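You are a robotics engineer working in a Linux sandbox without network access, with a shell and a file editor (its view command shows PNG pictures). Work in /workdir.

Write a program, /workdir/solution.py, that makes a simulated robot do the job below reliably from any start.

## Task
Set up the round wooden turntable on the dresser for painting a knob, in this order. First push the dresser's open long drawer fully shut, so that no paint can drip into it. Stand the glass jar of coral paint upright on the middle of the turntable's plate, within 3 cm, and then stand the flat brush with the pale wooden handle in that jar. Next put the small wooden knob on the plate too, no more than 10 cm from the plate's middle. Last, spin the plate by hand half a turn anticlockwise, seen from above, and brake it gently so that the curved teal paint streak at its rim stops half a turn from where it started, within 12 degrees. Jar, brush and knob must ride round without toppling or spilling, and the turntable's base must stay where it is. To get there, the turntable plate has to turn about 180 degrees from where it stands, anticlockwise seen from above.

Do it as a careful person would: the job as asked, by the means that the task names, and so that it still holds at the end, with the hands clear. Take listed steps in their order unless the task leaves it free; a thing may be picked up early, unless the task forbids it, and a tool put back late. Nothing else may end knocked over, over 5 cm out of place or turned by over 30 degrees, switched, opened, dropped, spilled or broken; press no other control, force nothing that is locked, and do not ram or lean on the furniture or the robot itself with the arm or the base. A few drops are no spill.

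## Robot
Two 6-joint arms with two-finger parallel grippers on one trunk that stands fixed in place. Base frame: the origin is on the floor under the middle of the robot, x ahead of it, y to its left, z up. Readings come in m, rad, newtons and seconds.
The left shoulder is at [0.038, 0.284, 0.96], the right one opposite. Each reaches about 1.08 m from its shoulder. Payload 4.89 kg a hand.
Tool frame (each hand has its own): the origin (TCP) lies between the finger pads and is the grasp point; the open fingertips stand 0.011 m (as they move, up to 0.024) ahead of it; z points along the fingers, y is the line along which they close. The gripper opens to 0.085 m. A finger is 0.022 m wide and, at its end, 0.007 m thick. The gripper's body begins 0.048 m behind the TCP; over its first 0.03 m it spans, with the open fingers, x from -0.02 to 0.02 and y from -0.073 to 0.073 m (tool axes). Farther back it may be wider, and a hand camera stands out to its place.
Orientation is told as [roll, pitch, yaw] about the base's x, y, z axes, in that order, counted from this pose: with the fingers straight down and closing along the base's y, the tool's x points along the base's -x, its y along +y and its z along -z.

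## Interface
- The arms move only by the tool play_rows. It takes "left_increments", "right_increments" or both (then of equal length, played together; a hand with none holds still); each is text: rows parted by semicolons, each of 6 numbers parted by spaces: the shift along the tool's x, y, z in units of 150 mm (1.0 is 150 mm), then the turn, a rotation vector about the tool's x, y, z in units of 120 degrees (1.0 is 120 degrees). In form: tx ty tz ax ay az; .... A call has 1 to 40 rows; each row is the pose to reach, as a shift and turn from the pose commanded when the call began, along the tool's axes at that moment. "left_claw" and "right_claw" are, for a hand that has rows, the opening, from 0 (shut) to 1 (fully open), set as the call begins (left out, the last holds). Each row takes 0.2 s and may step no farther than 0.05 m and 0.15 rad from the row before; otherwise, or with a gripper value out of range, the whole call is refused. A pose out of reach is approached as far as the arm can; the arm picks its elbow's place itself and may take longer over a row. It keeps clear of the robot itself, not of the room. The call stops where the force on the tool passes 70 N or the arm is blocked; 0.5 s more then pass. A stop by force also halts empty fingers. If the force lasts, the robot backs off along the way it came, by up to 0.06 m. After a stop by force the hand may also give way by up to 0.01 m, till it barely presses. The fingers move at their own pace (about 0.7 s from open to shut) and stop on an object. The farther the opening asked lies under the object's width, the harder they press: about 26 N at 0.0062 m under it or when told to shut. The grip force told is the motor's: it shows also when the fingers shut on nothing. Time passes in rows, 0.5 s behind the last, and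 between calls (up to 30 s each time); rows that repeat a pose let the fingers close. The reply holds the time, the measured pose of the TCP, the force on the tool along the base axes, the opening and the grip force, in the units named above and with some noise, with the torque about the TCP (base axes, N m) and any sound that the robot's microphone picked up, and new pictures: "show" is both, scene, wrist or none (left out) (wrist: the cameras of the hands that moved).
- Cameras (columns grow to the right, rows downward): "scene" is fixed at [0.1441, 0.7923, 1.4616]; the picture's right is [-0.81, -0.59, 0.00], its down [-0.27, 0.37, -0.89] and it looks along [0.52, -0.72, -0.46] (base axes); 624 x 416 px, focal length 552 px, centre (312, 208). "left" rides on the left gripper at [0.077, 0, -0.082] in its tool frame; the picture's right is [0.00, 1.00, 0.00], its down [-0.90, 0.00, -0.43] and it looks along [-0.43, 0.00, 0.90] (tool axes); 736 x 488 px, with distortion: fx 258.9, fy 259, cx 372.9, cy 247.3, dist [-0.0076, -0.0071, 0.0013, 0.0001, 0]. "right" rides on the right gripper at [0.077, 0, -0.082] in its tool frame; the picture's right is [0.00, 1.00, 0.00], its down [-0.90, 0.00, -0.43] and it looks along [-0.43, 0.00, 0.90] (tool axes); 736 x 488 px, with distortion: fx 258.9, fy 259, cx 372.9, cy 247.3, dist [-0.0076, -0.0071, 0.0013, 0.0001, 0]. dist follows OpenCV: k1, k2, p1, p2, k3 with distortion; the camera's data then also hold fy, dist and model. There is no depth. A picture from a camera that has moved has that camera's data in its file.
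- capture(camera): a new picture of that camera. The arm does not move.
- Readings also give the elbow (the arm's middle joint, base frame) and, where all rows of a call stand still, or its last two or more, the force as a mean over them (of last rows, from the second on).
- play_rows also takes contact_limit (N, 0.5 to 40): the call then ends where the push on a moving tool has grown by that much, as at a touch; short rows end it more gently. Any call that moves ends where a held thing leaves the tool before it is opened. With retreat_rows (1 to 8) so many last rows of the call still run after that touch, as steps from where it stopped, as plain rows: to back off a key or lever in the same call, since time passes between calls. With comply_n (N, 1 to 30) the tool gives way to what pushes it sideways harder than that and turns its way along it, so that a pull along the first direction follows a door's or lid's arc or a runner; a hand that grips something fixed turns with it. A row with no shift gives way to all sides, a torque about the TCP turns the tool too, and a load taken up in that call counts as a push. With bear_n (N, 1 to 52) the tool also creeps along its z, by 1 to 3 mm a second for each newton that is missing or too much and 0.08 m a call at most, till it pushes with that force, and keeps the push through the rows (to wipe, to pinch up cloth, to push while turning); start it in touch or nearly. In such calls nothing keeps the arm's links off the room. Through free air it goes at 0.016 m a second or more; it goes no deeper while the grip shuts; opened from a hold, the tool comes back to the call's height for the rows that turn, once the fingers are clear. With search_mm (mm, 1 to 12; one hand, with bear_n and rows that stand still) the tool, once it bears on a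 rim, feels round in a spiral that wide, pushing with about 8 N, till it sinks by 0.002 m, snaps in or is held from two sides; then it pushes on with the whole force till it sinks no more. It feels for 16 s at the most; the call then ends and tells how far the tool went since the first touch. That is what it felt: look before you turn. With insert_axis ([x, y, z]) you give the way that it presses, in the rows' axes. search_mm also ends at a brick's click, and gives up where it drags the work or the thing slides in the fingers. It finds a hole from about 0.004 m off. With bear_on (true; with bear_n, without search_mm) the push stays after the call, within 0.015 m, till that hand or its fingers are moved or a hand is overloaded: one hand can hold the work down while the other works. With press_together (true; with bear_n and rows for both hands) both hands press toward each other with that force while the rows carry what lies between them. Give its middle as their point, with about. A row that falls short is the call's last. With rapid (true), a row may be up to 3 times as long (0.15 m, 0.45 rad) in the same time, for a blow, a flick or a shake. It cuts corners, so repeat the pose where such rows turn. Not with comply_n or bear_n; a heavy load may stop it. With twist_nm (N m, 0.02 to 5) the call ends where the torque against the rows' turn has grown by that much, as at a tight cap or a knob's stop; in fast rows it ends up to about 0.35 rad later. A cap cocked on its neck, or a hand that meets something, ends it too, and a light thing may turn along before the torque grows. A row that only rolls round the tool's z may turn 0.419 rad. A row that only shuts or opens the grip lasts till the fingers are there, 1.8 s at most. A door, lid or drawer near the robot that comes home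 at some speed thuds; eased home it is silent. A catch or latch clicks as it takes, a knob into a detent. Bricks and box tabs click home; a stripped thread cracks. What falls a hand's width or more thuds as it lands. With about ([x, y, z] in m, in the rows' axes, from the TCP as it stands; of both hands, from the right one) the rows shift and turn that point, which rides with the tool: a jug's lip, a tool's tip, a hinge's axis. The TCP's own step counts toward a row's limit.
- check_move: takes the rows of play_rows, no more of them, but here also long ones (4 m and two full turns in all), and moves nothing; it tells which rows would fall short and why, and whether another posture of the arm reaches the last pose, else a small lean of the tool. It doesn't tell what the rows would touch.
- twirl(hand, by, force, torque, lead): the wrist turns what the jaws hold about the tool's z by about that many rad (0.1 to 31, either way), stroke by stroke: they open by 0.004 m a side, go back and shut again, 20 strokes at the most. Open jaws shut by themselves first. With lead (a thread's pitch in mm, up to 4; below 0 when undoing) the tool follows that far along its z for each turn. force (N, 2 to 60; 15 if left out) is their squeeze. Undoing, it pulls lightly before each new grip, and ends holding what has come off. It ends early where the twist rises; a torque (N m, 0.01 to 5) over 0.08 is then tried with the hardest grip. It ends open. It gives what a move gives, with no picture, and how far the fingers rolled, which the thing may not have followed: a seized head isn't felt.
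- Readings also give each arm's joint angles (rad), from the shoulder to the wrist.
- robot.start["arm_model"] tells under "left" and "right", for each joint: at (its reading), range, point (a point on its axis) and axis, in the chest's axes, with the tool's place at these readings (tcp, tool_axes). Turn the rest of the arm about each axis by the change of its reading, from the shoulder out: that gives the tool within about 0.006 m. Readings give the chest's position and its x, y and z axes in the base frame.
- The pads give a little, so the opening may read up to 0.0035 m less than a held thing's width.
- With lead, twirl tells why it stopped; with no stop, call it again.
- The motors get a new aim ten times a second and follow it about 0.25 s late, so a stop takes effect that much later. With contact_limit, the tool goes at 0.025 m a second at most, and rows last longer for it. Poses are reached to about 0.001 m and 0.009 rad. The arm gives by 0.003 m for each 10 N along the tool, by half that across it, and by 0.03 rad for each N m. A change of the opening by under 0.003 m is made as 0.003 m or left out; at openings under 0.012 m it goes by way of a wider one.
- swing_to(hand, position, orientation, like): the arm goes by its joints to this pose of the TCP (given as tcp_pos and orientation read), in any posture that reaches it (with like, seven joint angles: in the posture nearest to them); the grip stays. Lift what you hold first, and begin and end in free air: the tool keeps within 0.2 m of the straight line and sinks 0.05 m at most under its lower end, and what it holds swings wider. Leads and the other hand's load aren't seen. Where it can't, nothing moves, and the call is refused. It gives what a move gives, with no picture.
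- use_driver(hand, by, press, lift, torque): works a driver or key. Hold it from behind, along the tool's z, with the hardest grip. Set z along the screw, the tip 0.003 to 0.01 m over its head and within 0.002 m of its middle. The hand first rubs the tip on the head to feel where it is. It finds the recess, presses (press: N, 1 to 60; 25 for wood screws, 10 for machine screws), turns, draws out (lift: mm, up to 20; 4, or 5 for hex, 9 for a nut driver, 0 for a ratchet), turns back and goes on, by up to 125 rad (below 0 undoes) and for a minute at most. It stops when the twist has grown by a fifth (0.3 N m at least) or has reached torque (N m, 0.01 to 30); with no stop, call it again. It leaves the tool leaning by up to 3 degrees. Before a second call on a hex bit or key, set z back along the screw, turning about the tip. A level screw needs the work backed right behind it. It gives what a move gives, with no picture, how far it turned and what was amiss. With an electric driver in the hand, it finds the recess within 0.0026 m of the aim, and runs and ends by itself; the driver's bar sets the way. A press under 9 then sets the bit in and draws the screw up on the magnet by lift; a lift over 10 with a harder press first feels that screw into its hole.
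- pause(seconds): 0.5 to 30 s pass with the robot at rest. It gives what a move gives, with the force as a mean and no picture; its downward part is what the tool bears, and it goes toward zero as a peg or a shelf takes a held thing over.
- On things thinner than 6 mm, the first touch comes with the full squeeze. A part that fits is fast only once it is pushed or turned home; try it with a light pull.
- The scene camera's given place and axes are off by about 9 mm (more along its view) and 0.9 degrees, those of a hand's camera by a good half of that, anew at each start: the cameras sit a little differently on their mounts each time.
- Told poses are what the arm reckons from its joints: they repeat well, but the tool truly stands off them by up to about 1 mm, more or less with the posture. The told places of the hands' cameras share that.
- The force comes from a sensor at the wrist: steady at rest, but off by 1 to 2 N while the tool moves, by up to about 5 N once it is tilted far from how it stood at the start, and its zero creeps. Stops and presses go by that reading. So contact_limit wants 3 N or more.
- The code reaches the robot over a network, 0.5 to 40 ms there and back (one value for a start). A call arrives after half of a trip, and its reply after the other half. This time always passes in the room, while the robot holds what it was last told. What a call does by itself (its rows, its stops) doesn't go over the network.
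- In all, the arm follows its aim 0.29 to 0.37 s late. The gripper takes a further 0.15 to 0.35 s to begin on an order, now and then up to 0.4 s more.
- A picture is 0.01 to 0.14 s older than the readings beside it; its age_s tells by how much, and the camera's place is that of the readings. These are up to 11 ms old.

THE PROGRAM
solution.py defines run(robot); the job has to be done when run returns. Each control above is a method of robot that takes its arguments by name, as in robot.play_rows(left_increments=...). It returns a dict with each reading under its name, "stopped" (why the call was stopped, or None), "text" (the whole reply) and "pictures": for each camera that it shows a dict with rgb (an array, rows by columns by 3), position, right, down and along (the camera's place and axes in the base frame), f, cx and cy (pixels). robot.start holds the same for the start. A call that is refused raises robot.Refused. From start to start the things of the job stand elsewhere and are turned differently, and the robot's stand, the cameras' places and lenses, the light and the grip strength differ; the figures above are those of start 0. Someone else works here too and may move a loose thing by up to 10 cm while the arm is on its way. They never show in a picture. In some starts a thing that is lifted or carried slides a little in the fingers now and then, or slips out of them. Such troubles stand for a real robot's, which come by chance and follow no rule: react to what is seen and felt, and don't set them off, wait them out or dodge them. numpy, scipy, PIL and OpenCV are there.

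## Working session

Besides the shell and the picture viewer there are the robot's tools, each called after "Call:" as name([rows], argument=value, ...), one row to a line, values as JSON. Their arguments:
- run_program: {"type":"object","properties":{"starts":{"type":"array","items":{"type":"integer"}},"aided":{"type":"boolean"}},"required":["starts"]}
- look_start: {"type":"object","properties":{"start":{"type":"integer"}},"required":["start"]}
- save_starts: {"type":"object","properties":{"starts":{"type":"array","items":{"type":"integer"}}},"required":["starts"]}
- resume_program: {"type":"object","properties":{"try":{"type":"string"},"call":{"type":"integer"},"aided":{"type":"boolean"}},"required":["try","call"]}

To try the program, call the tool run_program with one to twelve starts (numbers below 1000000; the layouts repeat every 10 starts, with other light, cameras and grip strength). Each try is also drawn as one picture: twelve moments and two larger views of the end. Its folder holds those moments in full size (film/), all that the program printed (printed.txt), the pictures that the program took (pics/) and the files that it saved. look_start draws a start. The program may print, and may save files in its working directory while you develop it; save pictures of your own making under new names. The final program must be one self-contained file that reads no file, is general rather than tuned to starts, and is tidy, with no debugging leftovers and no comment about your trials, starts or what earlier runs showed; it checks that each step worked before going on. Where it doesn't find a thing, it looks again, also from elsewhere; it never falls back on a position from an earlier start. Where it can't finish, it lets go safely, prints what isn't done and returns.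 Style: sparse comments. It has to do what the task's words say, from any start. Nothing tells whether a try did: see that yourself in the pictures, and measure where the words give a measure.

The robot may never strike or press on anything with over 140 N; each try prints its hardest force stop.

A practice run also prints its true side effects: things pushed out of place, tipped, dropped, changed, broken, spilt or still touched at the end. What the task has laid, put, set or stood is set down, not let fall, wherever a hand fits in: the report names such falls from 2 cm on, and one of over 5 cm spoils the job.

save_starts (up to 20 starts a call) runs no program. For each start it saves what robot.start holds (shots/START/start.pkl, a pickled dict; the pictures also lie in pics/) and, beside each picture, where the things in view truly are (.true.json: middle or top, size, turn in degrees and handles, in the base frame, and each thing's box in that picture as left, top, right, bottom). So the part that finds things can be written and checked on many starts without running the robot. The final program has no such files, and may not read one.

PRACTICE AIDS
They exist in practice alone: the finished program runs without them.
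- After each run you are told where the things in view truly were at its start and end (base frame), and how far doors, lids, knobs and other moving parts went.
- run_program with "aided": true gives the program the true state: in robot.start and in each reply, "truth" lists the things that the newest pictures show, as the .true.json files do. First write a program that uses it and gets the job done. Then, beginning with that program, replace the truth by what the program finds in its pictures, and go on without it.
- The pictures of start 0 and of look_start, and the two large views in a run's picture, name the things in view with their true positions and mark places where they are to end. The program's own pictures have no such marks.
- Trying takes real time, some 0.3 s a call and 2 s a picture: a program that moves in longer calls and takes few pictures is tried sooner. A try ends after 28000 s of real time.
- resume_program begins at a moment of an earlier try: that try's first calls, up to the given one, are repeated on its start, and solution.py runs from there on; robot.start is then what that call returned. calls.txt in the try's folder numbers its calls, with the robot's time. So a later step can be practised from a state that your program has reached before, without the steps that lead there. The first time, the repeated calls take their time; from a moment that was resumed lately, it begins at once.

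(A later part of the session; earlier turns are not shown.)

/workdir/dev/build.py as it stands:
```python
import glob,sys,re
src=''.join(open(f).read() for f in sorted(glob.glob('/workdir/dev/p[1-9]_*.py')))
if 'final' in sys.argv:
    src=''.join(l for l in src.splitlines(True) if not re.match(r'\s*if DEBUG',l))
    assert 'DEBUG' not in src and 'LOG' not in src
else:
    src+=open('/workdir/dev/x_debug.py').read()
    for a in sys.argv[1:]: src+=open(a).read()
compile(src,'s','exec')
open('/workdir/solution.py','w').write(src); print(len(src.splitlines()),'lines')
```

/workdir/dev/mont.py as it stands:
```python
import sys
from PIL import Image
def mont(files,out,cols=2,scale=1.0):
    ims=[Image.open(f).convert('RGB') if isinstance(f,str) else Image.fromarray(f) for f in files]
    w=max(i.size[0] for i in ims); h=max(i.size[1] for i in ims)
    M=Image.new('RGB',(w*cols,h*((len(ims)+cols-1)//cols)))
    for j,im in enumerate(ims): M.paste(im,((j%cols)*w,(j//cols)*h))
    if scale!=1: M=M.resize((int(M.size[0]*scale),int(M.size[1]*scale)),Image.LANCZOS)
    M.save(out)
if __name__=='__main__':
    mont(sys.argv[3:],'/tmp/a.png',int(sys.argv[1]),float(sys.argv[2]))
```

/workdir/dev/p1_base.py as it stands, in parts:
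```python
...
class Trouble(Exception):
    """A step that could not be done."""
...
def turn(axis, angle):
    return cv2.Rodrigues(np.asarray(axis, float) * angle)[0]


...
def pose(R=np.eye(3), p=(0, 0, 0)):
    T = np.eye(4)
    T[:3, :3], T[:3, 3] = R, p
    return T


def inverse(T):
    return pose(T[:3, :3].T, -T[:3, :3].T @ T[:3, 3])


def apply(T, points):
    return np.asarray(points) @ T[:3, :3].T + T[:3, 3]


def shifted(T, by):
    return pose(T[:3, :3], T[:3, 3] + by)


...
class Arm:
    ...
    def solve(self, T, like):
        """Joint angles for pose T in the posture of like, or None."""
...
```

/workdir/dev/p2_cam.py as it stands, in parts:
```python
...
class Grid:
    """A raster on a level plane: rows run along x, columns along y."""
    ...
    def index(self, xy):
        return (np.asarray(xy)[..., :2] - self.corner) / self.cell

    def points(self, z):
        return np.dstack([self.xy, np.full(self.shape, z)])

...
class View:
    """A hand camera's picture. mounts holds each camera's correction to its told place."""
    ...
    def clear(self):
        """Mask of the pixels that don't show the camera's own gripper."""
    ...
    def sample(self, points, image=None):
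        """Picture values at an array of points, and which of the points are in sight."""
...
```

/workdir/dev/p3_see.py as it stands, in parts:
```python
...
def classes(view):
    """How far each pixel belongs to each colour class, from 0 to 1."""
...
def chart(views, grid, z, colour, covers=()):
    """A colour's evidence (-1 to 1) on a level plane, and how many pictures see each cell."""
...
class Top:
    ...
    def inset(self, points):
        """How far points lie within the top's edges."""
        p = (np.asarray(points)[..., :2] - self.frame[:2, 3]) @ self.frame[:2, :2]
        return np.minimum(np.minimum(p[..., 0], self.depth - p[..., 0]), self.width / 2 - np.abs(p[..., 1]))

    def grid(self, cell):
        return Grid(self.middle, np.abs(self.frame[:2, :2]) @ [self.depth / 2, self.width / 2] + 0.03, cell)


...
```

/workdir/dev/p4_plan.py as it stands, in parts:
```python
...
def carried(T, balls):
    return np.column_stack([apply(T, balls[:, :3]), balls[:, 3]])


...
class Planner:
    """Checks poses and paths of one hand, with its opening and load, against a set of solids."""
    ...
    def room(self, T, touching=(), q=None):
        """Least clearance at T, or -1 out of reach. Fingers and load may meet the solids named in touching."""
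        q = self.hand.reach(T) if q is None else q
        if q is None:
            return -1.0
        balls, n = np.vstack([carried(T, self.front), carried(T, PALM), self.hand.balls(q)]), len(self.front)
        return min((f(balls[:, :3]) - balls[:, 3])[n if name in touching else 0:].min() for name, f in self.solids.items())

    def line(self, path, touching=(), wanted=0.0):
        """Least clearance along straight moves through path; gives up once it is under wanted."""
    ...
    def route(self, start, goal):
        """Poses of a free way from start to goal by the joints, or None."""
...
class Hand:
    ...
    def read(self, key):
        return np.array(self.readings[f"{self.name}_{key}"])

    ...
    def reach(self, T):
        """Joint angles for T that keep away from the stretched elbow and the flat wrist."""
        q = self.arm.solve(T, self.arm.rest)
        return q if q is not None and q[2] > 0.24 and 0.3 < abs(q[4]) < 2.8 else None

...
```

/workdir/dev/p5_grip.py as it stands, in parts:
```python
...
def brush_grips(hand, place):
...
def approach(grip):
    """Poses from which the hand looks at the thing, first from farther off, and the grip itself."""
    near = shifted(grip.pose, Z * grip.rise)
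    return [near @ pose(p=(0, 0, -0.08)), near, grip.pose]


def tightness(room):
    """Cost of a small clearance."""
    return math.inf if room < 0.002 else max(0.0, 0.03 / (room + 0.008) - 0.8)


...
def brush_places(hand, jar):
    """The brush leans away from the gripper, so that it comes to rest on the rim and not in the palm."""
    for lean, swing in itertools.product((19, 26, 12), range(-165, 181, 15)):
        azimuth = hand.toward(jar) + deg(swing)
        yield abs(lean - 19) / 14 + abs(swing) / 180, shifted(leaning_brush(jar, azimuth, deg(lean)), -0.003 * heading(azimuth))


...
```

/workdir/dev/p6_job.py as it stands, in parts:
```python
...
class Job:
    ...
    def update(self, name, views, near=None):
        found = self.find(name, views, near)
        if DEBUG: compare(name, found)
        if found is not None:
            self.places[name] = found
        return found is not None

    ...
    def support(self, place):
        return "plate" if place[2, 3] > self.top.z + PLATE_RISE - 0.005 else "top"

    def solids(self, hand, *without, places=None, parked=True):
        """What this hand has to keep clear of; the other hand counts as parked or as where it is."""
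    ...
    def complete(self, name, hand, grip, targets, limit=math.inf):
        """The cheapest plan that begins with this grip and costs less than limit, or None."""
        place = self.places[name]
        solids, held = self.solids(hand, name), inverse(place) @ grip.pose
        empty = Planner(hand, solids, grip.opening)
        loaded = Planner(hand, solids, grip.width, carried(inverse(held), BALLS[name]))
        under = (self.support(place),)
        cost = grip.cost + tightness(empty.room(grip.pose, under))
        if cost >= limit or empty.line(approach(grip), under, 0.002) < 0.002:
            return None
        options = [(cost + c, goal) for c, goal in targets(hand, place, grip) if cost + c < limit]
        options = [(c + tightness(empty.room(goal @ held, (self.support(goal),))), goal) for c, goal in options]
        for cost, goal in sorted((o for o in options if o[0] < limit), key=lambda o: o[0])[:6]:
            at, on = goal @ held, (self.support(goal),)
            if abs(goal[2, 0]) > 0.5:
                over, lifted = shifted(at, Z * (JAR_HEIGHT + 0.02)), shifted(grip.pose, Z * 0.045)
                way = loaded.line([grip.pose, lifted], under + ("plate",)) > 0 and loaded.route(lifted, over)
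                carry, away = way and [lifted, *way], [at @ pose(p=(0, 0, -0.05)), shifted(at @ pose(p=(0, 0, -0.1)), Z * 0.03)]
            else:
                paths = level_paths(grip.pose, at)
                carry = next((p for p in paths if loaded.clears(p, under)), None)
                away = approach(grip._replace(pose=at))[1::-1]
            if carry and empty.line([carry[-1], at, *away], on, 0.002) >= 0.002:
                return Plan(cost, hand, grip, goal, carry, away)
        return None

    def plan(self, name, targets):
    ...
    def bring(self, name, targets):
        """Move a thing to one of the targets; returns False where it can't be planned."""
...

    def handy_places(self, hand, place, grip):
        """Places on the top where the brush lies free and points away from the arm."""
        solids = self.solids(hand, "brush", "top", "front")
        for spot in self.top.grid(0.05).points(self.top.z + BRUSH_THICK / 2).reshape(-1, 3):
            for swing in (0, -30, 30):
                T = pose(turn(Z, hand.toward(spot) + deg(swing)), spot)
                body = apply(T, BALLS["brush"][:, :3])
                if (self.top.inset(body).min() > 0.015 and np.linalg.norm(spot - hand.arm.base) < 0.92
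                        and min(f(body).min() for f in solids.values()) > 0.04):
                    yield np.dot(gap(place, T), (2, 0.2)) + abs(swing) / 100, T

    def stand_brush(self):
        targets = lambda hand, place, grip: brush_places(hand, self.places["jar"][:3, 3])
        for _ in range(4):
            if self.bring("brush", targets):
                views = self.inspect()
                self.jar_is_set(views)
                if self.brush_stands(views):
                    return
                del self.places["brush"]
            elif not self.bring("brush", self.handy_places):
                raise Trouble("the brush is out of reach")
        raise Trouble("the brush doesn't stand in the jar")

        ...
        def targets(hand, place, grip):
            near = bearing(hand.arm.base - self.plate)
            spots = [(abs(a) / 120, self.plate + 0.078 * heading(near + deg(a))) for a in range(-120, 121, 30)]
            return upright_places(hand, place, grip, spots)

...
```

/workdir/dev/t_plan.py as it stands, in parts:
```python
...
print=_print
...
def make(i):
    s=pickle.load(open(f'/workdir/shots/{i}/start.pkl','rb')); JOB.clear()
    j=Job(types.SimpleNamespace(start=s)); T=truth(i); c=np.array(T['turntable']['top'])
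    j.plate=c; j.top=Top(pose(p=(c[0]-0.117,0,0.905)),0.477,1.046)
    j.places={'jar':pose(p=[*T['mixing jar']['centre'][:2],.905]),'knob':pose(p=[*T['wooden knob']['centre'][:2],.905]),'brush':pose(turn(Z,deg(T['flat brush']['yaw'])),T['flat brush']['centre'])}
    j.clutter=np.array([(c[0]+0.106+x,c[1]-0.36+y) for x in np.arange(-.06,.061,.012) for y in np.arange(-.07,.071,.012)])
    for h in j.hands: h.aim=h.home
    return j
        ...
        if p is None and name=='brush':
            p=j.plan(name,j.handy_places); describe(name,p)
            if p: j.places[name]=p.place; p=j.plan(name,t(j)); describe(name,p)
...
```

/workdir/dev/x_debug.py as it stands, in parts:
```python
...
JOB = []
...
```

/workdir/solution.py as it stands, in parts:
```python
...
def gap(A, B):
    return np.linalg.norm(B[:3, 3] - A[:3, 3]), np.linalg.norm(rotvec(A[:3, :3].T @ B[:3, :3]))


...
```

```bash
cd /workdir/dev; cat > t5.py <<'E'
exec(open('/workdir/dev/t_plan.py').read().split("if __name__")[0])
j=make(5); j.places['jar']=pose(p=j.plate)
for h in j.hands:
    print(h.name,h.arm.low,h.arm.high)
    sol=j.solids(h,'brush')
    for g in brush_grips(h,j.places['brush']):
        q=h.arm.solve(g.pose,h.arm.rest)
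        if q is None: continue
        held=inverse(j.places['brush'])@g.pose
        P=Planner(h,sol,g.opening)
        if g.opening-g.width>0.02: print(held[:3,3].round(3),held[:3,2].round(2),held[0,0].round(1),q.round(2),round(P.room(g.pose,('top',)),4),round(P.line(approach(g),('top',)),4))
E
python3 t5.py
```

```text
left [-2.9671 -1.6581  0.0349 -1.1519 -2.9671 -3.0543] [2.9671 1.9548 2.8623 4.7648 2.9671 3.0543]
[ 0.051 -0.002  0.022] [-0.67  0.15 -0.73] -0.7 [ 0.41  1.28  0.39  2.43  1.49 -2.92] -0.0505 -0.0095
[ 0.051 -0.     0.018] [-0.67 -0.   -0.74] 0.7 [0.45 1.35 0.25 2.32 1.67 0.12] -0.0383 -0.0017
[ 0.051 -0.002  0.022] [-0.67  0.15 -0.73] 0.7 [0.41 1.28 0.39 2.43 1.49 0.22] -0.0505 -0.0052
right [-2.9671 -1.6581  0.0349 -1.1519 -2.9671 -3.0543] [2.9671 1.9548 2.8623 4.7648 2.9671 3.0543]
[-0.037  0.003  0.023] [-0.5  -0.18 -0.85] -0.9 [ 0.14  1.2   0.45  2.2   1.62 -2.66] 0.0359 0.0359
[-0.037  0.003  0.023] [-0.5  -0.18 -0.85] 0.9 [0.14 1.2  0.45 2.2  1.62 0.48] 0.0294 0.0294
[-0.034  0.     0.019] [-0.67 -0.   -0.74] -0.7 [ 0.21  1.21  0.52  2.4   1.9  -2.75] 0.0335 0.0335
[-0.034 -0.002  0.022] [-0.67  0.15 -0.73] -0.7 [ 0.25  1.34  0.24  2.18  2.07 -2.83] 0.0057 -1.0
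[-0.034  0.002  0.022] [-0.67 -0.15 -0.73] -0.7 [ 0.17  1.13  0.69  2.56  1.73 -2.66] 0.0358 0.0358
[-0.034  0.     0.019] [-0.67 -0.   -0.74] 0.7 [0.21 1.21 0.52 2.4  1.9  0.39] 0.0062 0.0062
[-0.034 -0.002  0.022] [-0.67  0.15 -0.73] 0.7 [0.25 1.34 0.24 2.18 2.07 0.31] 0.0057 -1.0
[-0.034  0.002  0.022] [-0.67 -0.15 -0.73] 0.7 [0.17 1.13 0.69 2.56 1.73 0.48] 0.0088 0.0088
[-0.012  0.     0.02 ] [-0.5  -0.   -0.87] -0.9 [ 0.2   1.21  0.4   2.08  1.81 -2.7 ] 0.0448 0.0448
[-0.012  0.003  0.023] [-0.5  -0.18 -0.85] -0.9 [ 0.15  1.1   0.64  2.29  1.63 -2.65] 0.0423 0.0423
[-0.012  0.     0.02 ] [-0.5  -0.   -0.87] 0.9 [0.2  1.21 0.4  2.08 1.81 0.44] 0.0072 0.0072
[-0.012  0.003  0.023] [-0.5  -0.18 -0.85] 0.9 [0.15 1.1  0.64 2.29 1.63 0.49] 0.0117 0.0117
[-0.009  0.     0.019] [-0.67 -0.   -0.74] -0.7 [ 0.22  1.12  0.69  2.47  1.91 -2.74] 0.0249 0.0249
[-0.009 -0.002  0.022] [-0.67  0.15 -0.73] -0.7 [ 0.26  1.21  0.5   2.3   2.08 -2.82] -0.0048 -0.0048
[-0.009  0.002  0.022] [-0.67 -0.15 -0.73] -0.7 [ 0.18  1.07  0.82  2.63  1.74 -2.65] 0.0351 0.0351
[-0.009  0.     0.019] [-0.67 -0.   -0.74] 0.7 [0.22 1.12 0.69 2.47 1.91 0.4 ] -0.0148 -0.0073
[-0.009 -0.002  0.022] [-0.67  0.15 -0.73] 0.7 [0.26 1.21 0.5  2.3  2.08 0.32] -0.0161 -0.007
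[-0.009  0.002  0.022] [-0.67 -0.15 -0.73] 0.7 [0.18 1.07 0.82 2.63 1.74 0.49] -0.0119 -0.004
[-0.064  0.     0.019] [-0.67 -0.   -0.74] -0.7 [ 0.19  1.37  0.18  2.23  1.89 -2.76] -1.0 -1.0
[-0.064  0.002  0.022] [-0.67 -0.15 -0.73] -0.7 [ 0.15  1.24  0.47  2.46  1.72 -2.67] 0.0323 0.0323
[-0.064  0.     0.019] [-0.67 -0.   -0.74] 0.7 [0.19 1.37 0.18 2.23 1.89 0.38] -1.0 -1.0
[-0.064  0.002  0.022] [-0.67 -0.15 -0.73] 0.7 [0.15 1.24 0.47 2.46 1.72 0.47] 0.0087 0.0087
[0.044 0.    0.019] [-0.26 -0.   -0.97] -1.0 [ 0.2   1.17  0.37  1.76  1.69 -2.66] 0.0459 -1.0
[0.044 0.003 0.023] [-0.26 -0.2  -0.94] -1.0 [ 0.14  1.03  0.65  2.01  1.5  -2.66] 0.0434 0.0434
[0.044 0.    0.019] [-0.26 -0.   -0.97] 1.0 [0.2  1.17 0.37 1.76 1.69 0.48] 0.0258 -1.0
[0.044 0.003 0.023] [-0.26 -0.2  -0.94] 1.0 [0.14 1.03 0.65 2.01 1.5  0.48] 0.0283 0.0283
[0.048 0.    0.019] [-0.5  -0.   -0.87] -0.9 [ 0.23  1.01  0.8   2.26  1.83 -2.67] 0.0405 0.0405
[ 0.048 -0.003  0.023] [-0.5   0.18 -0.85] -0.9 [ 0.28  1.1   0.6   2.06  2.01 -2.7 ] 0.0285 0.0285
[0.048 0.003 0.023] [-0.5  -0.18 -0.85] -0.9 [ 0.18  0.94  0.95  2.44  1.64 -2.63] 0.0435 0.0435
[0.048 0.    0.019] [-0.5  -0.   -0.87] 0.9 [0.23 1.01 0.8  2.26 1.83 0.47] -0.0035 -0.0035
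[ 0.048 -0.003  0.023] [-0.5   0.18 -0.85] 0.9 [0.28 1.1  0.6  2.06 2.01 0.44] -0.0004 -0.0004
[0.048 0.003 0.023] [-0.5  -0.18 -0.85] 0.9 [0.18 0.94 0.95 2.44 1.64 0.52] -0.0004 -0.0004
[ 0.051 -0.     0.018] [-0.67 -0.   -0.74] -0.7 [ 0.26  0.98  0.97  2.6   1.93 -2.71] 0.0175 0.0175
[ 0.051 -0.002  0.022] [-0.67  0.15 -0.73] -0.7 [ 0.3   1.04  0.84  2.45  2.1  -2.78] -0.0082 -0.0082
[0.051 0.002 0.022] [-0.67 -0.15 -0.73] -0.7 [ 0.22  0.94  1.08  2.75  1.77 -2.62] 0.0307 0.0307
[ 0.051 -0.     0.018] [-0.67 -0.   -0.74] 0.7 [0.26 0.98 0.97 2.6  1.93 0.43] -0.0304 -0.0016
[ 0.051 -0.002  0.022] [-0.67  0.15 -0.73] 0.7 [0.3  1.04 0.84 2.45 2.1  0.36] -0.0266 -0.0052
[0.051 0.002 0.022] [-0.67 -0.15 -0.73] 0.7 [0.22 0.94 1.08 2.75 1.77 0.52] -0.0266 -0.0123
```

```bash
cd /workdir/dev; cat > t5.py <<'E'
exec(open('/workdir/dev/t_plan.py').read().split("if __name__")[0])
j=make(5); j.places['jar']=pose(p=j.plate)
h=j.hands[1]; sol=j.solids(h,'brush'); place=j.places['brush']
def worst(P,T,touching=()):
    q=P.hand.reach(T)
    if q is None: return 'unreach',P.hand.arm.solve(T,P.hand.arm.rest)
    balls, n = np.vstack([carried(T, P.front), carried(T, PALM), P.hand.balls(q)]), len(P.front)
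    r={name:(f(balls[:, :3]) - balls[:, 3])[n if name in touching else 0:] for name, f in P.solids.items()}
    k=min(r,key=lambda k:r[k].min()); return k,round(r[k].min(),3),int(r[k].argmin())+(n if k in touching else 0)-n,q.round(2)
for g in brush_grips(h,place):
    held=inverse(place)@g.pose
    if not(abs(held[0,3]+0.012)<0.002 and abs(held[1,2])<0.01 and g.opening-g.width>0.02): continue
    print(held[:3,3].round(3),held[:3,2].round(2),held[0,0].round(1))
    P=Planner(h,sol,g.opening); L=Planner(h,sol,g.width,carried(inverse(held),BALLS['brush']))
    for c,goal in sorted(brush_places(h,j.plate),key=lambda o:o[0])[:22]:
        at=goal@held; over=shifted(at,Z*0.105)
        print('  ',round(c,2),worst(P,at,('plate',)),worst(L,over), bool(L.route(shifted(g.pose,Z*0.045),over)))
E
python3 t5.py
```

```text
[-0.012  0.     0.02 ] [-0.5  -0.   -0.87] -0.9
   0.0 ('unreach', None) ('unreach', None) False
   0.08 ('unreach', None) ('unreach', None) False
   0.08 ('unreach', None) ('unreach', None) False
   0.17 ('plate', np.float64(-0.058), 20, array([0.55, 1.05, 1.2 , 4.07, 2.27, 2.98])) ('jar', np.float64(0.028), -8, array([0.55, 0.9 , 1.19, 3.91, 2.27, 2.98])) True
   0.17 ('top', np.float64(-0.051), 23, array([ 0.2 ,  0.96,  1.4 ,  4.18,  0.89, -2.98])) ('jar', np.float64(0.028), -8, array([ 0.2 ,  0.8 ,  1.39,  4.01,  0.89, -2.98])) True
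   0.25 ('plate', np.float64(-0.061), 20, array([0.61, 1.18, 0.9 , 4.01, 2.57, 2.84])) ('jar', np.float64(-0.011), 19, array([0.61, 1.05, 0.88, 3.86, 2.57, 2.84])) True
   0.25 ('top', np.float64(-0.047), 23, array([ 0.14,  1.04,  1.22,  4.18,  0.58, -2.84])) ('jar', np.float64(0.028), -8, array([ 0.14,  0.89,  1.21,  4.02,  0.58, -2.84])) True
   0.33 ('unreach', None) ('unreach', None) False
   0.33 ('clutter', np.float64(-0.048), 19, array([ 0.1 ,  1.18,  0.86,  4.26,  0.32, -2.52])) ('jar', np.float64(0.028), -8, array([ 0.1 ,  1.06,  0.83,  4.1 ,  0.32, -2.52])) True
   0.42 ('unreach', None) ('unreach', None) False
   0.42 ('unreach', None) ('unreach', None) False
   0.5 ('unreach', None) ('unreach', None) False
   0.5 ('unreach', None) ('unreach', None) False
   0.5 ('unreach', None) ('unreach', None) False
   0.5 ('unreach', None) ('unreach', None) False
   0.58 ('unreach', None) ('unreach', None) False
   0.58 ('unreach', None) ('unreach', None) False
   0.58 ('unreach', None) ('unreach', None) False
   0.58 ('unreach', None) ('unreach', None) False
   0.58 ('unreach', None) ('unreach', None) False
   0.58 ('unreach', None) ('unreach', None) False
   0.67 ('unreach', None) ('unreach', None) False
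[-0.012  0.     0.02 ] [-0.5  -0.   -0.87] 0.9
   0.0 ('top', np.float64(-0.033), 19, array([ 0.38,  0.93,  1.47,  4.17,  1.58, -0.  ])) ('jar', np.float64(0.015), 3, array([ 0.38,  0.76,  1.46,  3.99,  1.58, -0.  ])) True
   0.08 ('top', np.float64(-0.032), 19, array([ 0.47,  0.97,  1.38,  4.13,  1.93, -0.07])) ('jar', np.float64(0.015), 3, array([ 0.47,  0.81,  1.37,  3.95,  1.93, -0.07])) True
   0.08 ('top', np.float64(-0.037), 19, array([0.28, 0.93, 1.48, 4.18, 1.23, 0.07])) ('jar', np.float64(0.015), 3, array([0.28, 0.76, 1.47, 4.  , 1.23, 0.07])) True
   0.17 ('plate', np.float64(-0.058), 20, array([ 0.55,  1.05,  1.2 ,  4.07,  2.27, -0.16])) ('jar', np.float64(0.015), 3, array([ 0.55,  0.9 ,  1.19,  3.91,  2.27, -0.16])) True
   0.17 ('top', np.float64(-0.051), 23, array([0.2 , 0.96, 1.4 , 4.18, 0.89, 0.16])) ('jar', np.float64(0.015), 3, array([0.2 , 0.8 , 1.39, 4.01, 0.89, 0.16])) True
   0.25 ('plate', np.float64(-0.061), 20, array([ 0.61,  1.18,  0.9 ,  4.01,  2.57, -0.31])) ('jar', np.float64(-0.011), 19, array([ 0.61,  1.05,  0.88,  3.86,  2.57, -0.31])) True
   0.25 ('top', np.float64(-0.047), 23, array([0.14, 1.04, 1.22, 4.18, 0.58, 0.3 ])) ('jar', np.float64(0.015), 3, array([0.14, 0.89, 1.21, 4.02, 0.58, 0.3 ])) True
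   0.33 ('unreach', None) ('unreach', None) False
   0.33 ('clutter', np.float64(-0.048), 19, array([0.1 , 1.18, 0.86, 4.26, 0.32, 0.62])) ('jar', np.float64(0.015), 3, array([0.1 , 1.06, 0.83, 4.1 , 0.32, 0.62])) True
   0.42 ('unreach', None) ('unreach', None) False
   0.42 ('unreach', None) ('unreach', None) False
   0.5 ('unreach', None) ('unreach', None) False
   0.5 ('unreach', None) ('unreach', None) False
   0.5 ('jar', np.float64(-0.008), 3, array([ 0.38,  0.87,  1.52,  4.03,  1.58, -0.  ])) ('jar', np.float64(0.026), 3, array([ 0.38,  0.7 ,  1.5 ,  3.84,  1.58, -0.  ])) True
   0.5 ('top', np.float64(-0.056), 19, array([ 0.38,  1.  ,  1.41,  4.29,  1.58, -0.  ])) ('plate', np.float64(0.002), 23, array([ 0.38,  0.83,  1.42,  4.13,  1.58, -0.  ])) True
   0.58 ('unreach', None) ('unreach', None) False
   0.58 ('unreach', None) ('unreach', None) False
   0.58 ('jar', np.float64(-0.008), 3, array([ 0.47,  0.91,  1.43,  3.99,  1.94, -0.03])) ('jar', np.float64(0.026), 3, array([ 0.47,  0.75,  1.41,  3.8 ,  1.94, -0.03])) True
   0.58 ('top', np.float64(-0.011), 19, array([0.28, 0.86, 1.53, 4.04, 1.23, 0.03])) ('jar', np.float64(0.026), 3, array([0.28, 0.7 , 1.51, 3.85, 1.23, 0.03])) True
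   0.58 ('top', np.float64(-0.056), 19, array([ 0.47,  1.04,  1.31,  4.26,  1.92, -0.12])) ('plate', np.float64(0.003), 23, array([ 0.47,  0.87,  1.32,  4.1 ,  1.92, -0.12])) True
   0.58 ('top', np.float64(-0.062), 19, array([0.28, 0.99, 1.42, 4.31, 1.24, 0.11])) ('plate', np.float64(0.003), 23, array([0.28, 0.82, 1.42, 4.15, 1.24, 0.11])) True
   0.67 ('unreach', None) ('unreach', None) False
```

```bash
cd /workdir/dev; python3 - <<'E'
s=open('p6_job.py').read()
a=s.index("    def handy_places"); b=s.index("    def stand_brush")
s=s[:a]+'''    def handy_places(self):
        """Places on the top where the brush lies free and one of the hands can grip it with ease."""
        planners = [Planner(hand, self.solids(hand, "brush"), 0.047) for hand in self.hands]
        solids = self.solids(self.hands[0], "brush", "top", "front", "other").values()
        now, found = self.places["brush"], []
        spots = self.top.grid(0.045).points(self.top.z + BRUSH_THICK / 2).reshape(-1, 3)
        for spot, by in itertools.product(spots, np.radians([0, 30, -30, 60, -60, 90, -90])):
            T = pose(turn(Z, by) @ now[:3, :3], spot)
            body = apply(T, BALLS["brush"][:, :3])
            if self.top.inset(body).min() > 0.02 and min(f(body).min() for f in solids) > 0.035:
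                grip = next(brush_grips(None, T))
                if any(p.line(approach(grip), ("top",), 0.015) > 0.015 for p in planners):
                    found.append((np.dot(gap(now, T), (2, 0.3)), T))
        return found

'''+s[b:]
s=s.replace('''            elif not self.bring("brush", self.handy_places):
                raise Trouble("the brush is out of reach")''','''            else:
                places = self.handy_places()
                if not self.bring("brush", lambda *_: places):
                    raise Trouble("the brush is out of reach")''')
s=s.replace('''        options = [(cost + c, goal) for c, goal in targets(hand, place, grip) if cost + c < limit]
        options = [(c + tightness(empty.room(goal @ held, (self.support(goal),))), goal) for c, goal in options]
        for cost, goal in sorted((o for o in options if o[0] < limit), key=lambda o: o[0])[:6]:
''','''        options, first = [], hand.reach(grip.pose)
        for extra, goal in targets(hand, place, grip):
            last = hand.reach(goal @ held) if cost + extra < limit else None
            if last is not None:
                room = empty.room(goal @ held, (self.support(goal),), last)
                options.append((cost + extra + tightness(room) + 0.15 * np.abs(last - first).max(), goal))
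        for cost, goal in sorted((o for o in options if o[0] < limit), key=lambda o: o[0])[:8]:
''')
open('p6_job.py','w').write(s)
s=open('t_plan.py').read()
s=s.replace("p=j.plan(name,j.handy_places)","H=j.handy_places(); p=j.plan(name,lambda *_:H)")
open('t_plan.py','w').write(s)
E
python3 t_plan.py | grep -v "jar\|knob" | awk '/^[0-9]/{print; n=0} /PLAN/{print; getline; print}'
```

```text
0
  PLAN brush right cost 0.94 grip 0.60 tilt 30 yaw -37 open 0.047 held [-0.053  0.     0.02 ] -> tilt 41 yaw 23 [0.739 0.012 1.051] 50
      0.2s 30 25
1
  PLAN brush left cost 4.38 grip 2.50 tilt 32 yaw -91 open 0.036000000000000004 held [-0.083  0.003  0.023] -> tilt 42 yaw -10 [ 0.739 -0.064  1.051] 47
      0.7s 30 35
2
  PLAN brush right cost 2.00 grip 0.50 tilt 0 yaw 0 open 0.045 held [-0.02  -0.     0.018] -> tilt 71 yaw 51 [0.78  0.025 1.051] 53
      0.6s 34 82
3
  PLAN brush right cost 0.62 grip 0.10 tilt 15 yaw 0 open 0.047 held [-0.049  0.     0.02 ] -> tilt 56 yaw 36 [0.786 0.019 1.051] 61
      0.2s 27 84
4
  PLAN brush left cost 1.48 grip 0.70 tilt 15 yaw 0 open 0.046 held [-0.079  0.     0.02 ] -> tilt 56 yaw -35 [0.736 0.032 1.051] 52
      0.5s 38 83
5
  PLAN brush None
  PLAN brush right cost 2.18 grip 1.04 tilt 42 yaw -17 open 0.047 held [-0.034  0.     0.019] -> tilt 42 yaw -77 [ 0.703 -0.283  0.913] 5
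  PLAN brush right cost 0.34 grip 0.10 tilt 15 yaw 103 open 0.047 held [-0.049  0.     0.02 ] -> tilt 56 yaw 6 [0.792 0.003 1.051] 25
      1.8s 19 34
6
  PLAN brush left cost 3.54 grip 1.50 tilt 30 yaw -99 open 0.036000000000000004 held [-0.083  0.     0.02 ] -> tilt 41 yaw -10 [ 0.691 -0.006  1.051] 35
      0.6s 30 33
7
  PLAN brush right cost 0.39 grip 0.10 tilt 15 yaw 94 open 0.047 held [-0.049  0.     0.02 ] -> tilt 56 yaw 10 [0.691 0.006 1.051] 38
      0.2s 26 34
8
  PLAN brush right cost 0.42 grip 0.10 tilt 15 yaw 174 open 0.047 held [-0.049  0.     0.02 ] -> tilt 56 yaw 10 [0.691 0.006 1.051] 39
      0.2s 34 34
9
  PLAN brush left cost 0.81 grip 0.10 tilt 15 yaw -9 open 0.047 held [-0.049 -0.     0.02 ] -> tilt 56 yaw -38 [ 0.735 -0.02   1.051] 54
      0.3s 35 84
```

```bash
cd /workdir/dev; python3 build.py
```

```text
1544 lines
```

Call:
run_program(starts=[0,3], aided=true)

```text
start 0: the program ran to its end; ended at 21 s after 16 calls; force stops 0; side effects: none; picture: runs/007_start0/film.png
truly, at the start (base frame, m): middle dresser drawer middle [0.688, 0.0, 0.544], slid to 0.1 (shut 0.0, open 0.3); mixing jar middle [1.026, 0.295, 0.948], turned 147.0 degrees; turntable top [0.71, 0.0, 0.941], turned -90.0 degrees; flat brush middle [0.97, -0.151, 0.913], turned -37.0 degrees; wooden knob middle [0.769, 0.457, 0.92], turned -159.0 degrees; turntable plate middle [0.71, 0.0, 0.933], turned to -0.0 degrees (shut 0.0, open 360.0)
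truly, at the end (base frame, m): middle dresser drawer middle [0.688, 0.0, 0.544], slid to 0.1 (shut 0.0, open 0.3); mixing jar middle [1.026, 0.295, 0.948], turned 147.0 degrees; turntable top [0.71, 0.0, 0.941], turned -90.0 degrees; flat brush middle [0.97, -0.151, 0.913], turned -37.0 degrees; wooden knob middle [0.769, 0.457, 0.92], turned -159.0 degrees; turntable plate middle [0.71, 0.0, 0.933], turned to -0.0 degrees (shut 0.0, open 360.0)
truly, parts that move: middle dresser drawer slides from 0 (shut) to 300 (open) mm: 100 at the start, 100 to 100 on the way, 100 at the end; turntable plate turns from 0 (shut) to 360 (open) degrees: -0 at the start, -0 to -0 on the way, -0 at the end; left top drawer pull turns from 0 (shut) to 100 (open) degrees: 0 at the start, 0 to 0 on the way, 0 at the end; right top drawer pull turns from 0 (shut) to 100 (open) degrees: 0 at the start, 0 to 0 on the way, 0 at the end; left top dresser drawer slides from 0 (shut) to 300 (open) mm: 0 at the start, 0 to 0 on the way, 0 at the end; right top dresser drawer slides from 0 (shut) to 300 (open) mm: 0 at the start, 0 to 0 on the way, 0 at the end
328 0.16 [  4.2  -0.4   2.2 -11.1   7.6   4.5   2.4   0.5  -0.4   1.   -6.8  -0.3 904.7]
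1083 0.11 [  4.4  -0.3   2.2 -11.    7.1   4.4   2.3   0.8  -0.4   1.4  -6.7  -0.2 904.6]
1356 0.15 [  4.6  -0.4   2.2 -11.    6.8   4.    2.2   1.1  -0.4   1.9  -6.6  -0.1 904.6]
Stopped: the drawer is out of reach. Not done: shut the drawer, stand the jar on the plate, stand the brush in the jar, put the knob on the plate, spin the plate half a turn.

start 3: the program ran to its end; ended at 139 s after 69 calls; force stops 0; side effects: none; picture: runs/007_start3/film.png
truly, at the start (base frame, m): middle dresser drawer middle [0.738, 0.0, 0.544], slid to 0.1 (shut 0.0, open 0.3); mixing jar middle [0.833, 0.479, 0.948], turned 74.0 degrees; turntable top [0.76, 0.0, 0.941], turned -90.0 degrees; flat brush middle [0.812, -0.23, 0.913], turned 0.0 degrees; wooden knob middle [0.755, 0.226, 0.92], turned 65.0 degrees; turntable plate middle [0.76, 0.0, 0.933], turned to -0.0 degrees (shut 0.0, open 360.0)
truly, at the end (base frame, m): middle dresser drawer middle [0.838, 0.0, 0.544], slid to -0.0 (shut 0.0, open 0.3); mixing jar middle [0.76, -0.001, 0.984], turned 38.0 degrees; turntable top [0.76, 0.0, 0.941], turned -90.0 degrees; flat brush middle [0.812, -0.23, 0.913], turned 0.0 degrees; wooden knob middle [0.755, 0.226, 0.92], turned 65.0 degrees; turntable plate middle [0.76, 0.0, 0.933], turned to -0.4 degrees (shut 0.0, open 360.0)
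truly, parts that move: middle dresser drawer slides from 0 (shut) to 300 (open) mm: 100 at the start, -0 to 100 on the way, -0 at the end; turntable plate turns from 0 (shut) to 360 (open) degrees: -0 at the start, -0.4 to 0.1 on the way, -0.4 at the end; right top drawer pull turns from 0 (shut) to 100 (open) degrees: 0 at the start, 0 to 0 on the way, 0 at the end; left top drawer pull turns from 0 (shut) to 100 (open) degrees: 0 at the start, 0 to 0 on the way, 0 at the end; right top dresser drawer slides from 0 (shut) to 300 (open) mm: 0 at the start, 0 to 0 on the way, 0 at the end; left top dresser drawer slides from 0 (shut) to 300 (open) mm: 0 at the start, 0 to 0 on the way, 0 at the end; right middle drawer pull turns from 0 (shut) to 100 (open) degrees: 0 at the start, 0 to 0 on the way, 0 at the end; right bottom drawer pull turns from 0 (shut) to 100 (open) degrees: 0 at the start, 0 to 0 on the way, 0 at the end
235 0.13 [ -1.1   5.7  -2.1  -9.6   4.9  -8.4  -1.3   0.8  -5.  -11.7  -1.9   4.7 904.3]
814 0.13 [ -0.9   5.7  -2.2  -9.9   4.6  -8.3  -2.3   0.4  -4.8 -12.1  -0.7   5.6 904.4]
1184 0.15 [ -0.7   5.8  -2.3  -9.7   4.1  -8.5  -2.2   0.6  -4.8 -12.   -1.    5.7 904.5]
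Stopped: the brush is out of reach. Not done: stand the brush in the jar, put the knob on the plate, spin the plate half a turn.
```

```bash
cd /workdir/runs; cat 007_start0/trace.txt | cut -c1-200 | tail -20; echo; cat 007_start3/trace.txt | cut -c1-200
```

```text
328 0.16 [  4.2  -0.4   2.2 -11.1   7.6   4.5   2.4   0.5  -0.4   1.   -6.8  -0.3 904.7]
1083 0.11 [  4.4  -0.3   2.2 -11.    7.1   4.4   2.3   0.8  -0.4   1.4  -6.7  -0.2 904.6]
1356 0.15 [  4.6  -0.4   2.2 -11.    6.8   4.    2.2   1.1  -0.4   1.9  -6.6  -0.1 904.6]
   jar 0.909 0.914 0.97
  FOUND jar [1.026 0.296 0.948] 0 0 err [-0.  1.  0.] true yaw/tilt 147.0 0 pic 9
   brush 0.612 0.671 0.962
  FOUND brush [ 0.974 -0.15   0.914] -36 0 err [4. 1. 1.] true yaw/tilt -37.0 0 pic 9
   knob on plate 0.348
  FOUND knob None ([0.769, 0.457, 0.92], -159.0, 0)
Done: look over the dresser
  drawer [-0.028 -0.275] inf left (0.02, -0.0, 0.6981317007977318)
Traceback (most recent call last):
  File "solution.py", line 1491, in run
    steps[0][1]()
    ~~~~~~~~~~~^^
  File "solution.py", line 1342, in shut_drawer
    raise Trouble("the drawer is out of reach")
<run_path>.Trouble: the drawer is out of reach
Stopped: the drawer is out of reach. Not done: shut the drawer, stand the jar on the plate, stand the brush in the jar, put the knob on the plate, spin the plate half a turn.
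  cpu 8.7

    pic 0 left ['run', 'run', 'survey']
    pic 1 right ['run', 'run', 'survey']
    pic 2 left ['run', 'run', 'survey']
    pic 3 right ['run', 'run', 'survey']
    pic 4 left ['run', 'run', 'survey']
    pic 5 right ['run', 'run', 'survey']
    pic 6 left ['run', 'run', 'survey']
    pic 7 right ['run', 'run', 'survey']
    pic 8 left ['run', 'run', 'survey']
    pic 9 right ['run', 'run', 'survey']
235 0.13 [ -1.1   5.7  -2.1  -9.6   4.9  -8.4  -1.3   0.8  -5.  -11.7  -1.9   4.7 904.3]
814 0.13 [ -0.9   5.7  -2.2  -9.9   4.6  -8.3  -2.3   0.4  -4.8 -12.1  -0.7   5.6 904.4]
1184 0.15 [ -0.7   5.8  -2.3  -9.7   4.1  -8.5  -2.2   0.6  -4.8 -12.   -1.    5.7 904.5]
   jar 0.988 0.938 1.0
  FOUND jar [0.833 0.479 0.948] 0 0 err [-0.  0.  0.] true yaw/tilt 74.0 0 pic 9
   brush 0.657 0.788 0.917
  FOUND brush [ 0.812 -0.23   0.914] 0 0 err [ 0. -0.  1.] true yaw/tilt 0.0 0 pic 9
   knob 0.882 0.941 1.0
   knob on plate 0.314
  FOUND knob [0.755 0.227 0.921] 0 0 err [-0.  1.  1.] true yaw/tilt 65.0 0 pic 9
Done: look over the dresser
  drawer [-0.024 -0.255] 1.468 left (0.02, -0.0, 0.8377580409572782)
     . l 27.6 [0.4996 0.0089 1.0271] [ 1.1 -0.5 -2.4] 0.0  
     . l 30.5 [0.4998 0.0088 0.607 ] [ 1.3 -0.7 -2.1] 0.0  
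     . l 33.7 [0.5928 0.0107 0.6071] [-24.5  -3.9   0.1] 0.0  
     . l 34.6 [0.5953 0.0105 0.6073] [-25.   -4.2   0.4] 0.0  
     . l 35.5 [0.5987 0.0104 0.6071] [-25.   -3.8   0.5] 0.0  
     . l 36.4 [0.6008 0.0107 0.607 ] [-24.8  -5.6   0.7] 0.0  
     . l 37.2 [0.6048 0.0107 0.6072] [-25.2  -5.3   0.4] 0.0  
     . l 38.1 [0.6074 0.0108 0.607 ] [-24.7  -5.5   0.8] 0.0  
     . l 39.0 [0.6098 0.0105 0.6072] [-24.8  -5.8   1. ] 0.0  
     . l 39.9 [0.6131 0.0106 0.6071] [-24.9  -5.8   1.2] 0.0  
     . l 40.8 [0.6163 0.0109 0.6071] [-24.8  -7.4   0.7] 0.0  
     . l 41.6 [0.6193 0.0107 0.6072] [-24.5  -5.6   0.6] 0.0  
     . l 42.5 [0.6218 0.0106 0.6072] [-24.7  -5.3   0.9] 0.0  
     . l 43.4 [0.6251 0.0108 0.6072] [-25.1  -6.7   0.3] 0.0  
     . l 44.3 [0.6282 0.0108 0.6071] [-24.5  -6.9   0.6] 0.0  
     . l 45.1 [0.6316 0.0107 0.6073] [-25.   -6.7   0.5] 0.0  
     . l 46.0 [0.6336 0.0108 0.607 ] [-24.8  -6.9   0.3] 0.0  
     . l 46.9 [0.6368 0.0108 0.6071] [-25.   -7.1  -1.7] 0.0  
     . l 47.8 [0.6395 0.0108 0.6071] [-25.2  -8.2  -1.5] 0.0  
     . l 48.6 [0.6397 0.0108 0.6071] [-31.6  -8.3   0.7] 0.0  
  drawer pushed 0.046 0.009 [-31.6  -8.3   0.7]
     . l 50.9 [0.4998 0.0089 0.6079] [ 1.2 -0.6 -1.9] 0.0  
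     . l 53.8 [0.499  0.0092 1.0275] [ 0.8 -0.6 -2.8] 0.0851  
    pic 10 left ['run', 'run', 'shut_drawer']
    pic 11 right ['run', 'run', 'shut_drawer']
Done: shut the drawer
  PLAN jar left cost 0.58 grip 0.33 tilt 10 yaw 14 open 0.03 held [-0.011  0.036  0.078] -> tilt 10 yaw -21 [0.759 0.001 0.942] 5
     . l 58.2 [0.8077 0.512  1.11  ] [ 0.  -0.6 -0.6] 0.0301  
    pic 12 left ['bring', 'pick', 'recheck']
   jar 0.998 0.974 1.0
  FOUND jar [0.832 0.48  0.948] 0 0 err [-1.  1.  0.] true yaw/tilt 74.0 0 pic 12
     . l 59.9 [0.8206 0.5165 1.0318] [ 0.4 -0.3 -0.7] 0.0301  
    pic 13 left ['bring', 'pick', 'recheck']
   jar 0.922 0.866 0.932
  FOUND jar [0.832 0.48  0.948] 0 0 err [-1.  1.  0.] true yaw/tilt 74.0 0 pic 13
     . l 60.9 [0.8207 0.5165 1.0318] [ 0.7 -0.1 -0.7] 0.0301  
     . l 64.0 [0.82   0.5158 0.9838] [ 0.1 -0.1  0. ] 0.0301  
     . l 65.5 [0.8199 0.5158 0.9841] [ 0.1 -0.2  0.5] 0.0058  
     . l 66.6 [0.8203 0.5157 0.9952] [ 0.   0.2 -4.3] 0.0058  
     . l 72.4 [0.7707 0.0364 1.0399] [ 0.6  0.3 -3.8] 0.0058  
    pic 14 left ['bring', 'put', 'check_hold']
  FOUND jar [0.759 0.001 1.004] -35 0 err [-1.  2.  1.] true yaw/tilt 39.0 1 pic 14
     . l 73.3 [0.7707 0.0365 1.0399] [ 0.8  0.5 -3.7] 0.0058  
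     . l 74.4 [0.7712 0.0366 1.0319] [ 0.2 -0.1 -2.6] 0.0058  
     . l 76.8 [0.771  0.0368 1.0205] [-0.1  0.2 -2.4] 0.0058 stopped in row 9 (left hand): the force on the tool changed by as much as w 
  set down jar [0.     0.     0.9836]
     . l 78.5 [0.7712 0.0366 1.0206] [ 0.3 -0.1 -0.4] 0.0301  
     . l 81.2 [0.7583 0.0415 1.1461] [-0.1  0.1 -0.9] 0.0301  
     . l 82.7 [0.6603 0.1218 1.1843] [ 0.9  0.3 -0.4] 0.0851  
    pic 15 left ['set_jar', 'inspect', 'watch']
     . r 85.4 [ 0.6613 -0.1207  1.1849] [-1.   0.6 -1. ] 0.0851  
    pic 16 right ['set_jar', 'inspect', 'watch']
   jar 0.993 0.975 1.0
  FOUND jar [ 0.761 -0.001  0.984] 0 0 err [1. 0. 0.] true yaw/tilt 38.0 0 pic 16
Done: stand the jar on the plate
  PLAN brush right cost 2.98 grip 1.20 tilt 15 yaw 0 open 0.036 held [-0.079  0.     0.02 ] -> tilt 56 yaw 36 [0.787 0.018 1.052] 62
     . l 89.1 [0.4395 0.4196 1.1999] [ 1.   0.2 -0.6] 0.0851  
     . r 91.3 [ 0.7123 -0.2311  1.0463] [-1.7  1.1 -0.2] 0.0365  
    pic 17 right ['bring', 'pick', 'recheck']
   brush 0.776 0.759 0.999
  FOUND brush [ 0.811 -0.231  0.914] 0 0 err [-1. -1.  1.] true yaw/tilt 0.0 0 pic 17
     . r 94.2 [ 0.7317 -0.2312  0.9694] [-1.   0.8 -0.2] 0.0365  
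    pic 18 right ['bring', 'pick', 'recheck']
   brush 0.674 0.689 1.0
   brush 0.318 0.908 0.794
  FOUND brush [ 0.753 -0.138  0.95 ] -6 0 err [-59.  92.  37.] true yaw/tilt 0.0 0 pic 18
     . r 97.0 [ 0.7121 -0.2311  1.0459] [-1.1  1.1 -0.9] 0.0365  
  PLAN brush left cost 0.76 grip 0.10 tilt 15 yaw -6 open 0.047 held [-0.049  0.     0.02 ] -> tilt 56 yaw -36 [ 0.787 -0.02   1.052] 53
     . r 100.0 [ 0.4404 -0.4204  1.2003] [-1.   1.2 -0.9] 0.0851  
     . l 104.4 [ 0.6828 -0.1305  1.0815] [ 0.3  0.5 -0.4] 0.0474  
    pic 19 left ['bring', 'pick', 'recheck']
   brush 0.246 0.873 0.56
   brush 0.286 0.953 0.604
  FOUND brush [ 0.715 -0.03   0.95 ] 21 0 err [-97. 200.  37.] true yaw/tilt 0.0 0 pic 19
  PLAN brush None
  PLAN brush None
Traceback (most recent call last):
  File "solution.py", line 1491, in run
    steps[0][1]()
    ~~~~~~~~~~~^^
  File "solution.py", line 1408, in stand_brush
    raise Trouble("the brush is out of reach")
<run_path>.Trouble: the brush is out of reach
Stopped: the brush is out of reach. Not done: stand the brush in the jar, put the knob on the plate, spin the plate half a turn.
     . l 138.7 [0.4397 0.4194 1.2   ] [ 0.5 -0.1 -0.3] 0.0851  
  cpu 104.71
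```

```bash
cd /workdir/dev; cat > t_common.py <<'E'
import glob,pickle,time,json,sys,types,os
os.chdir('/tmp'); sys.path.insert(0,'/workdir/dev')
for f in sorted(glob.glob('/workdir/dev/p[1-9]_*.py'))+['/workdir/dev/x_debug.py']: exec(compile(open(f).read(),f,'exec'))
print=_print
from mont import mont
def u8(a): return np.clip(a,0,255).astype(np.uint8)
def load(run):
    """job (with top, plate), views, log"""
    d=f'/workdir/runs/{run}'; L=pickle.load(open(d+'/log.pkl','rb')); c=pickle.load(open(d+'/cal.pkl','rb'))
    i=int(run.split('start')[1]); s=pickle.load(open(f'/workdir/shots/{i%10}/start.pkl','rb')); JOB.clear()
    j=Job(types.SimpleNamespace(start=s))
    if isinstance(c,tuple): j.mounts.update(c[0]); j.z=c[1]+0.0007
    else:
        j.mounts.update(c['mounts']); j.top=Top(*c['top']); j.plate=c['plate']; j.clutter=c['clutter']; j.marks=c['marks']; j.z=j.top.z
    L=[l for l in L if l['hand']!='scene']
    return j,[View(l['hand'],l['pic'],j.mounts,l['opening']) for l in L],L
def show(v):
    c=classes(v); col={'yellow':(110,110,0),'coral':(255,0,0),'tan':(255,200,200),'grey':(0,160,255),'dark':(120,0,160),'teal':(0,255,0)}
    return u8(sum(c[k][...,None]*np.array(col[k]) for k in col)*(0.4+0.6*v.clear[...,None]))
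def truth(i):
    T={}
    for c in ('left','right','scene'):
        for t in json.load(open(f'/workdir/shots/{i%10}/pics/000_{c}.true.json'))['things']: T[t['name']]=t
    return T
def gray(a,lo=-1,hi=1): return u8(np.dstack([(a-lo)/(hi-lo)*255]*3))
E
cat > t1.py <<'E'
exec(open('/workdir/dev/t_common.py').read())
ims=[]
for run in ('007_start0','007_start3'):
    j,V,L=load(run); print(j.top.frame[:3,3],j.top.depth,j.top.width,j.plate)
    g=Grid((0.85,0),(0.5,0.8),0.003); e,c=chart(V[:10],g,j.z,'yellow'); im=gray(e)
    for xy in j.clutter: i=np.round(g.index(xy)).astype(int); im[i[0],i[1]]=(255,0,0)
    im[np.abs(j.top.inset(g.xy))<0.0015]=(0,0,255)
    ims+= [im]
    tot=sum(v.sample(g.points(j.z))[0]*v.sample(g.points(j.z))[1][...,None] for v in V[:10]); n=sum(v.sample(g.points(j.z))[1]*1.0 for v in V[:10])
    ims+=[u8(tot/np.maximum(n,1)[...,None])]
mont(ims,'/tmp/a.png',2,1.4)
E
python3 t1.py
```

```text
[ 0.5689 -0.0088  0.906 ] 0.4671107117005455 1.038991262343164 [0.7108 0.0013 0.942 ]
[ 0.6123 -0.0068  0.9059] 0.4814158717484609 1.0381380064651704 [0.7594 0.0005 0.9419]
```

View /tmp/a.png

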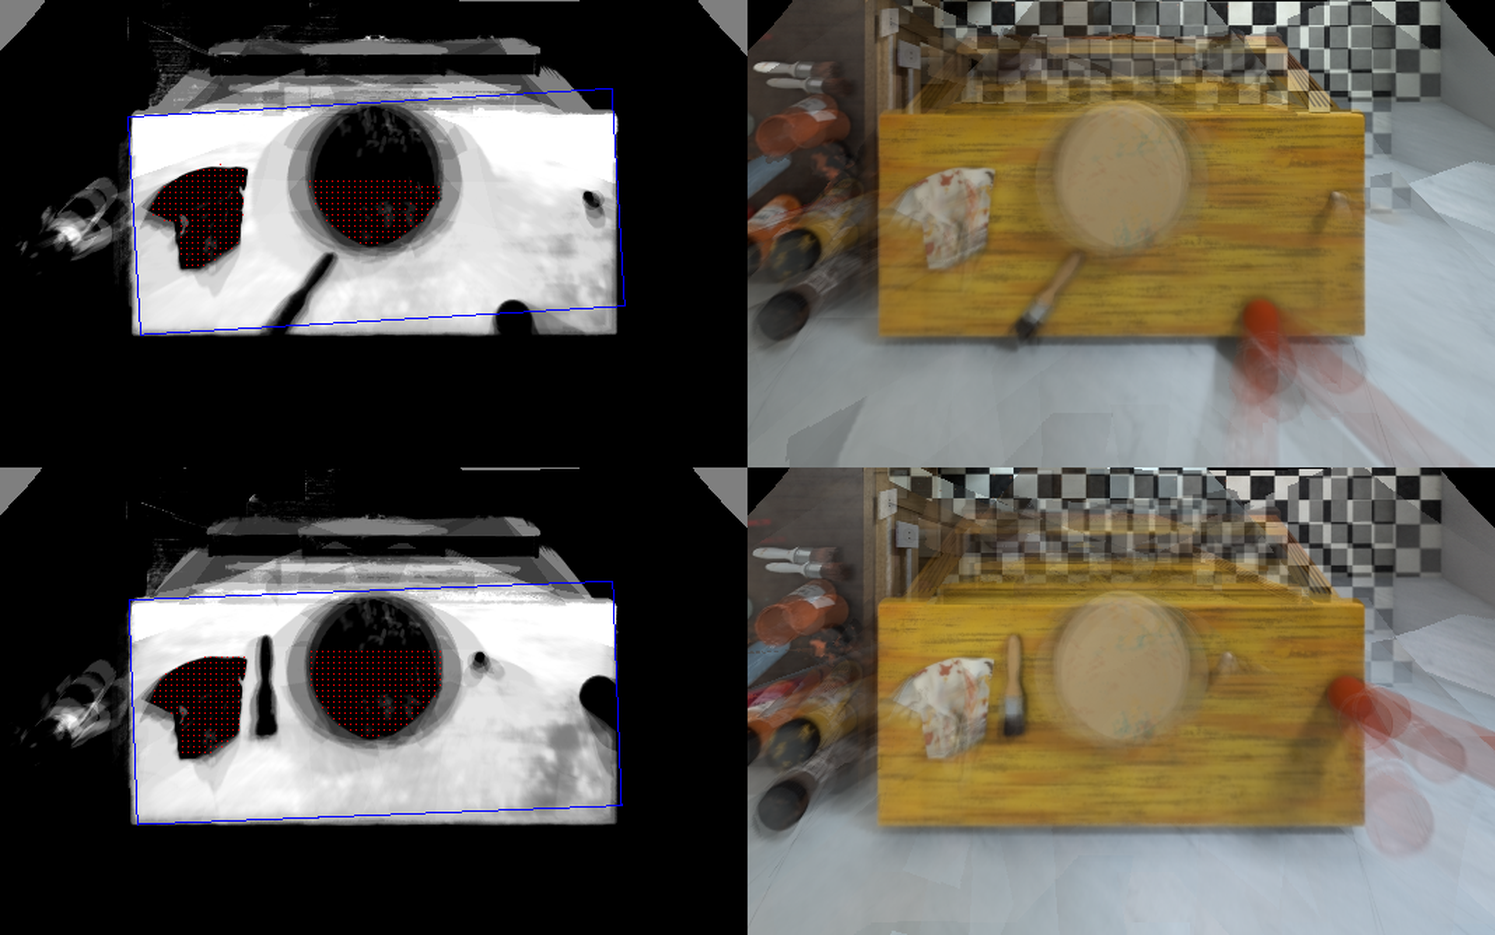

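```bash
cd /workdir/dev; cat > t1.py <<'E'
exec(open('/workdir/dev/t_common.py').read())
ims=[]
j,V,L=load('007_start3')
for k in (2,6,18): ims+=[u8(V[k].rgb),show(V[k])]
j,V,L=load('007_start0')
for k in (4,): ims+=[u8(V[k].rgb),show(V[k])]
mont(ims,'/tmp/a.png',2,0.85)
E
python3 t1.py
```

```text
(no output)
```

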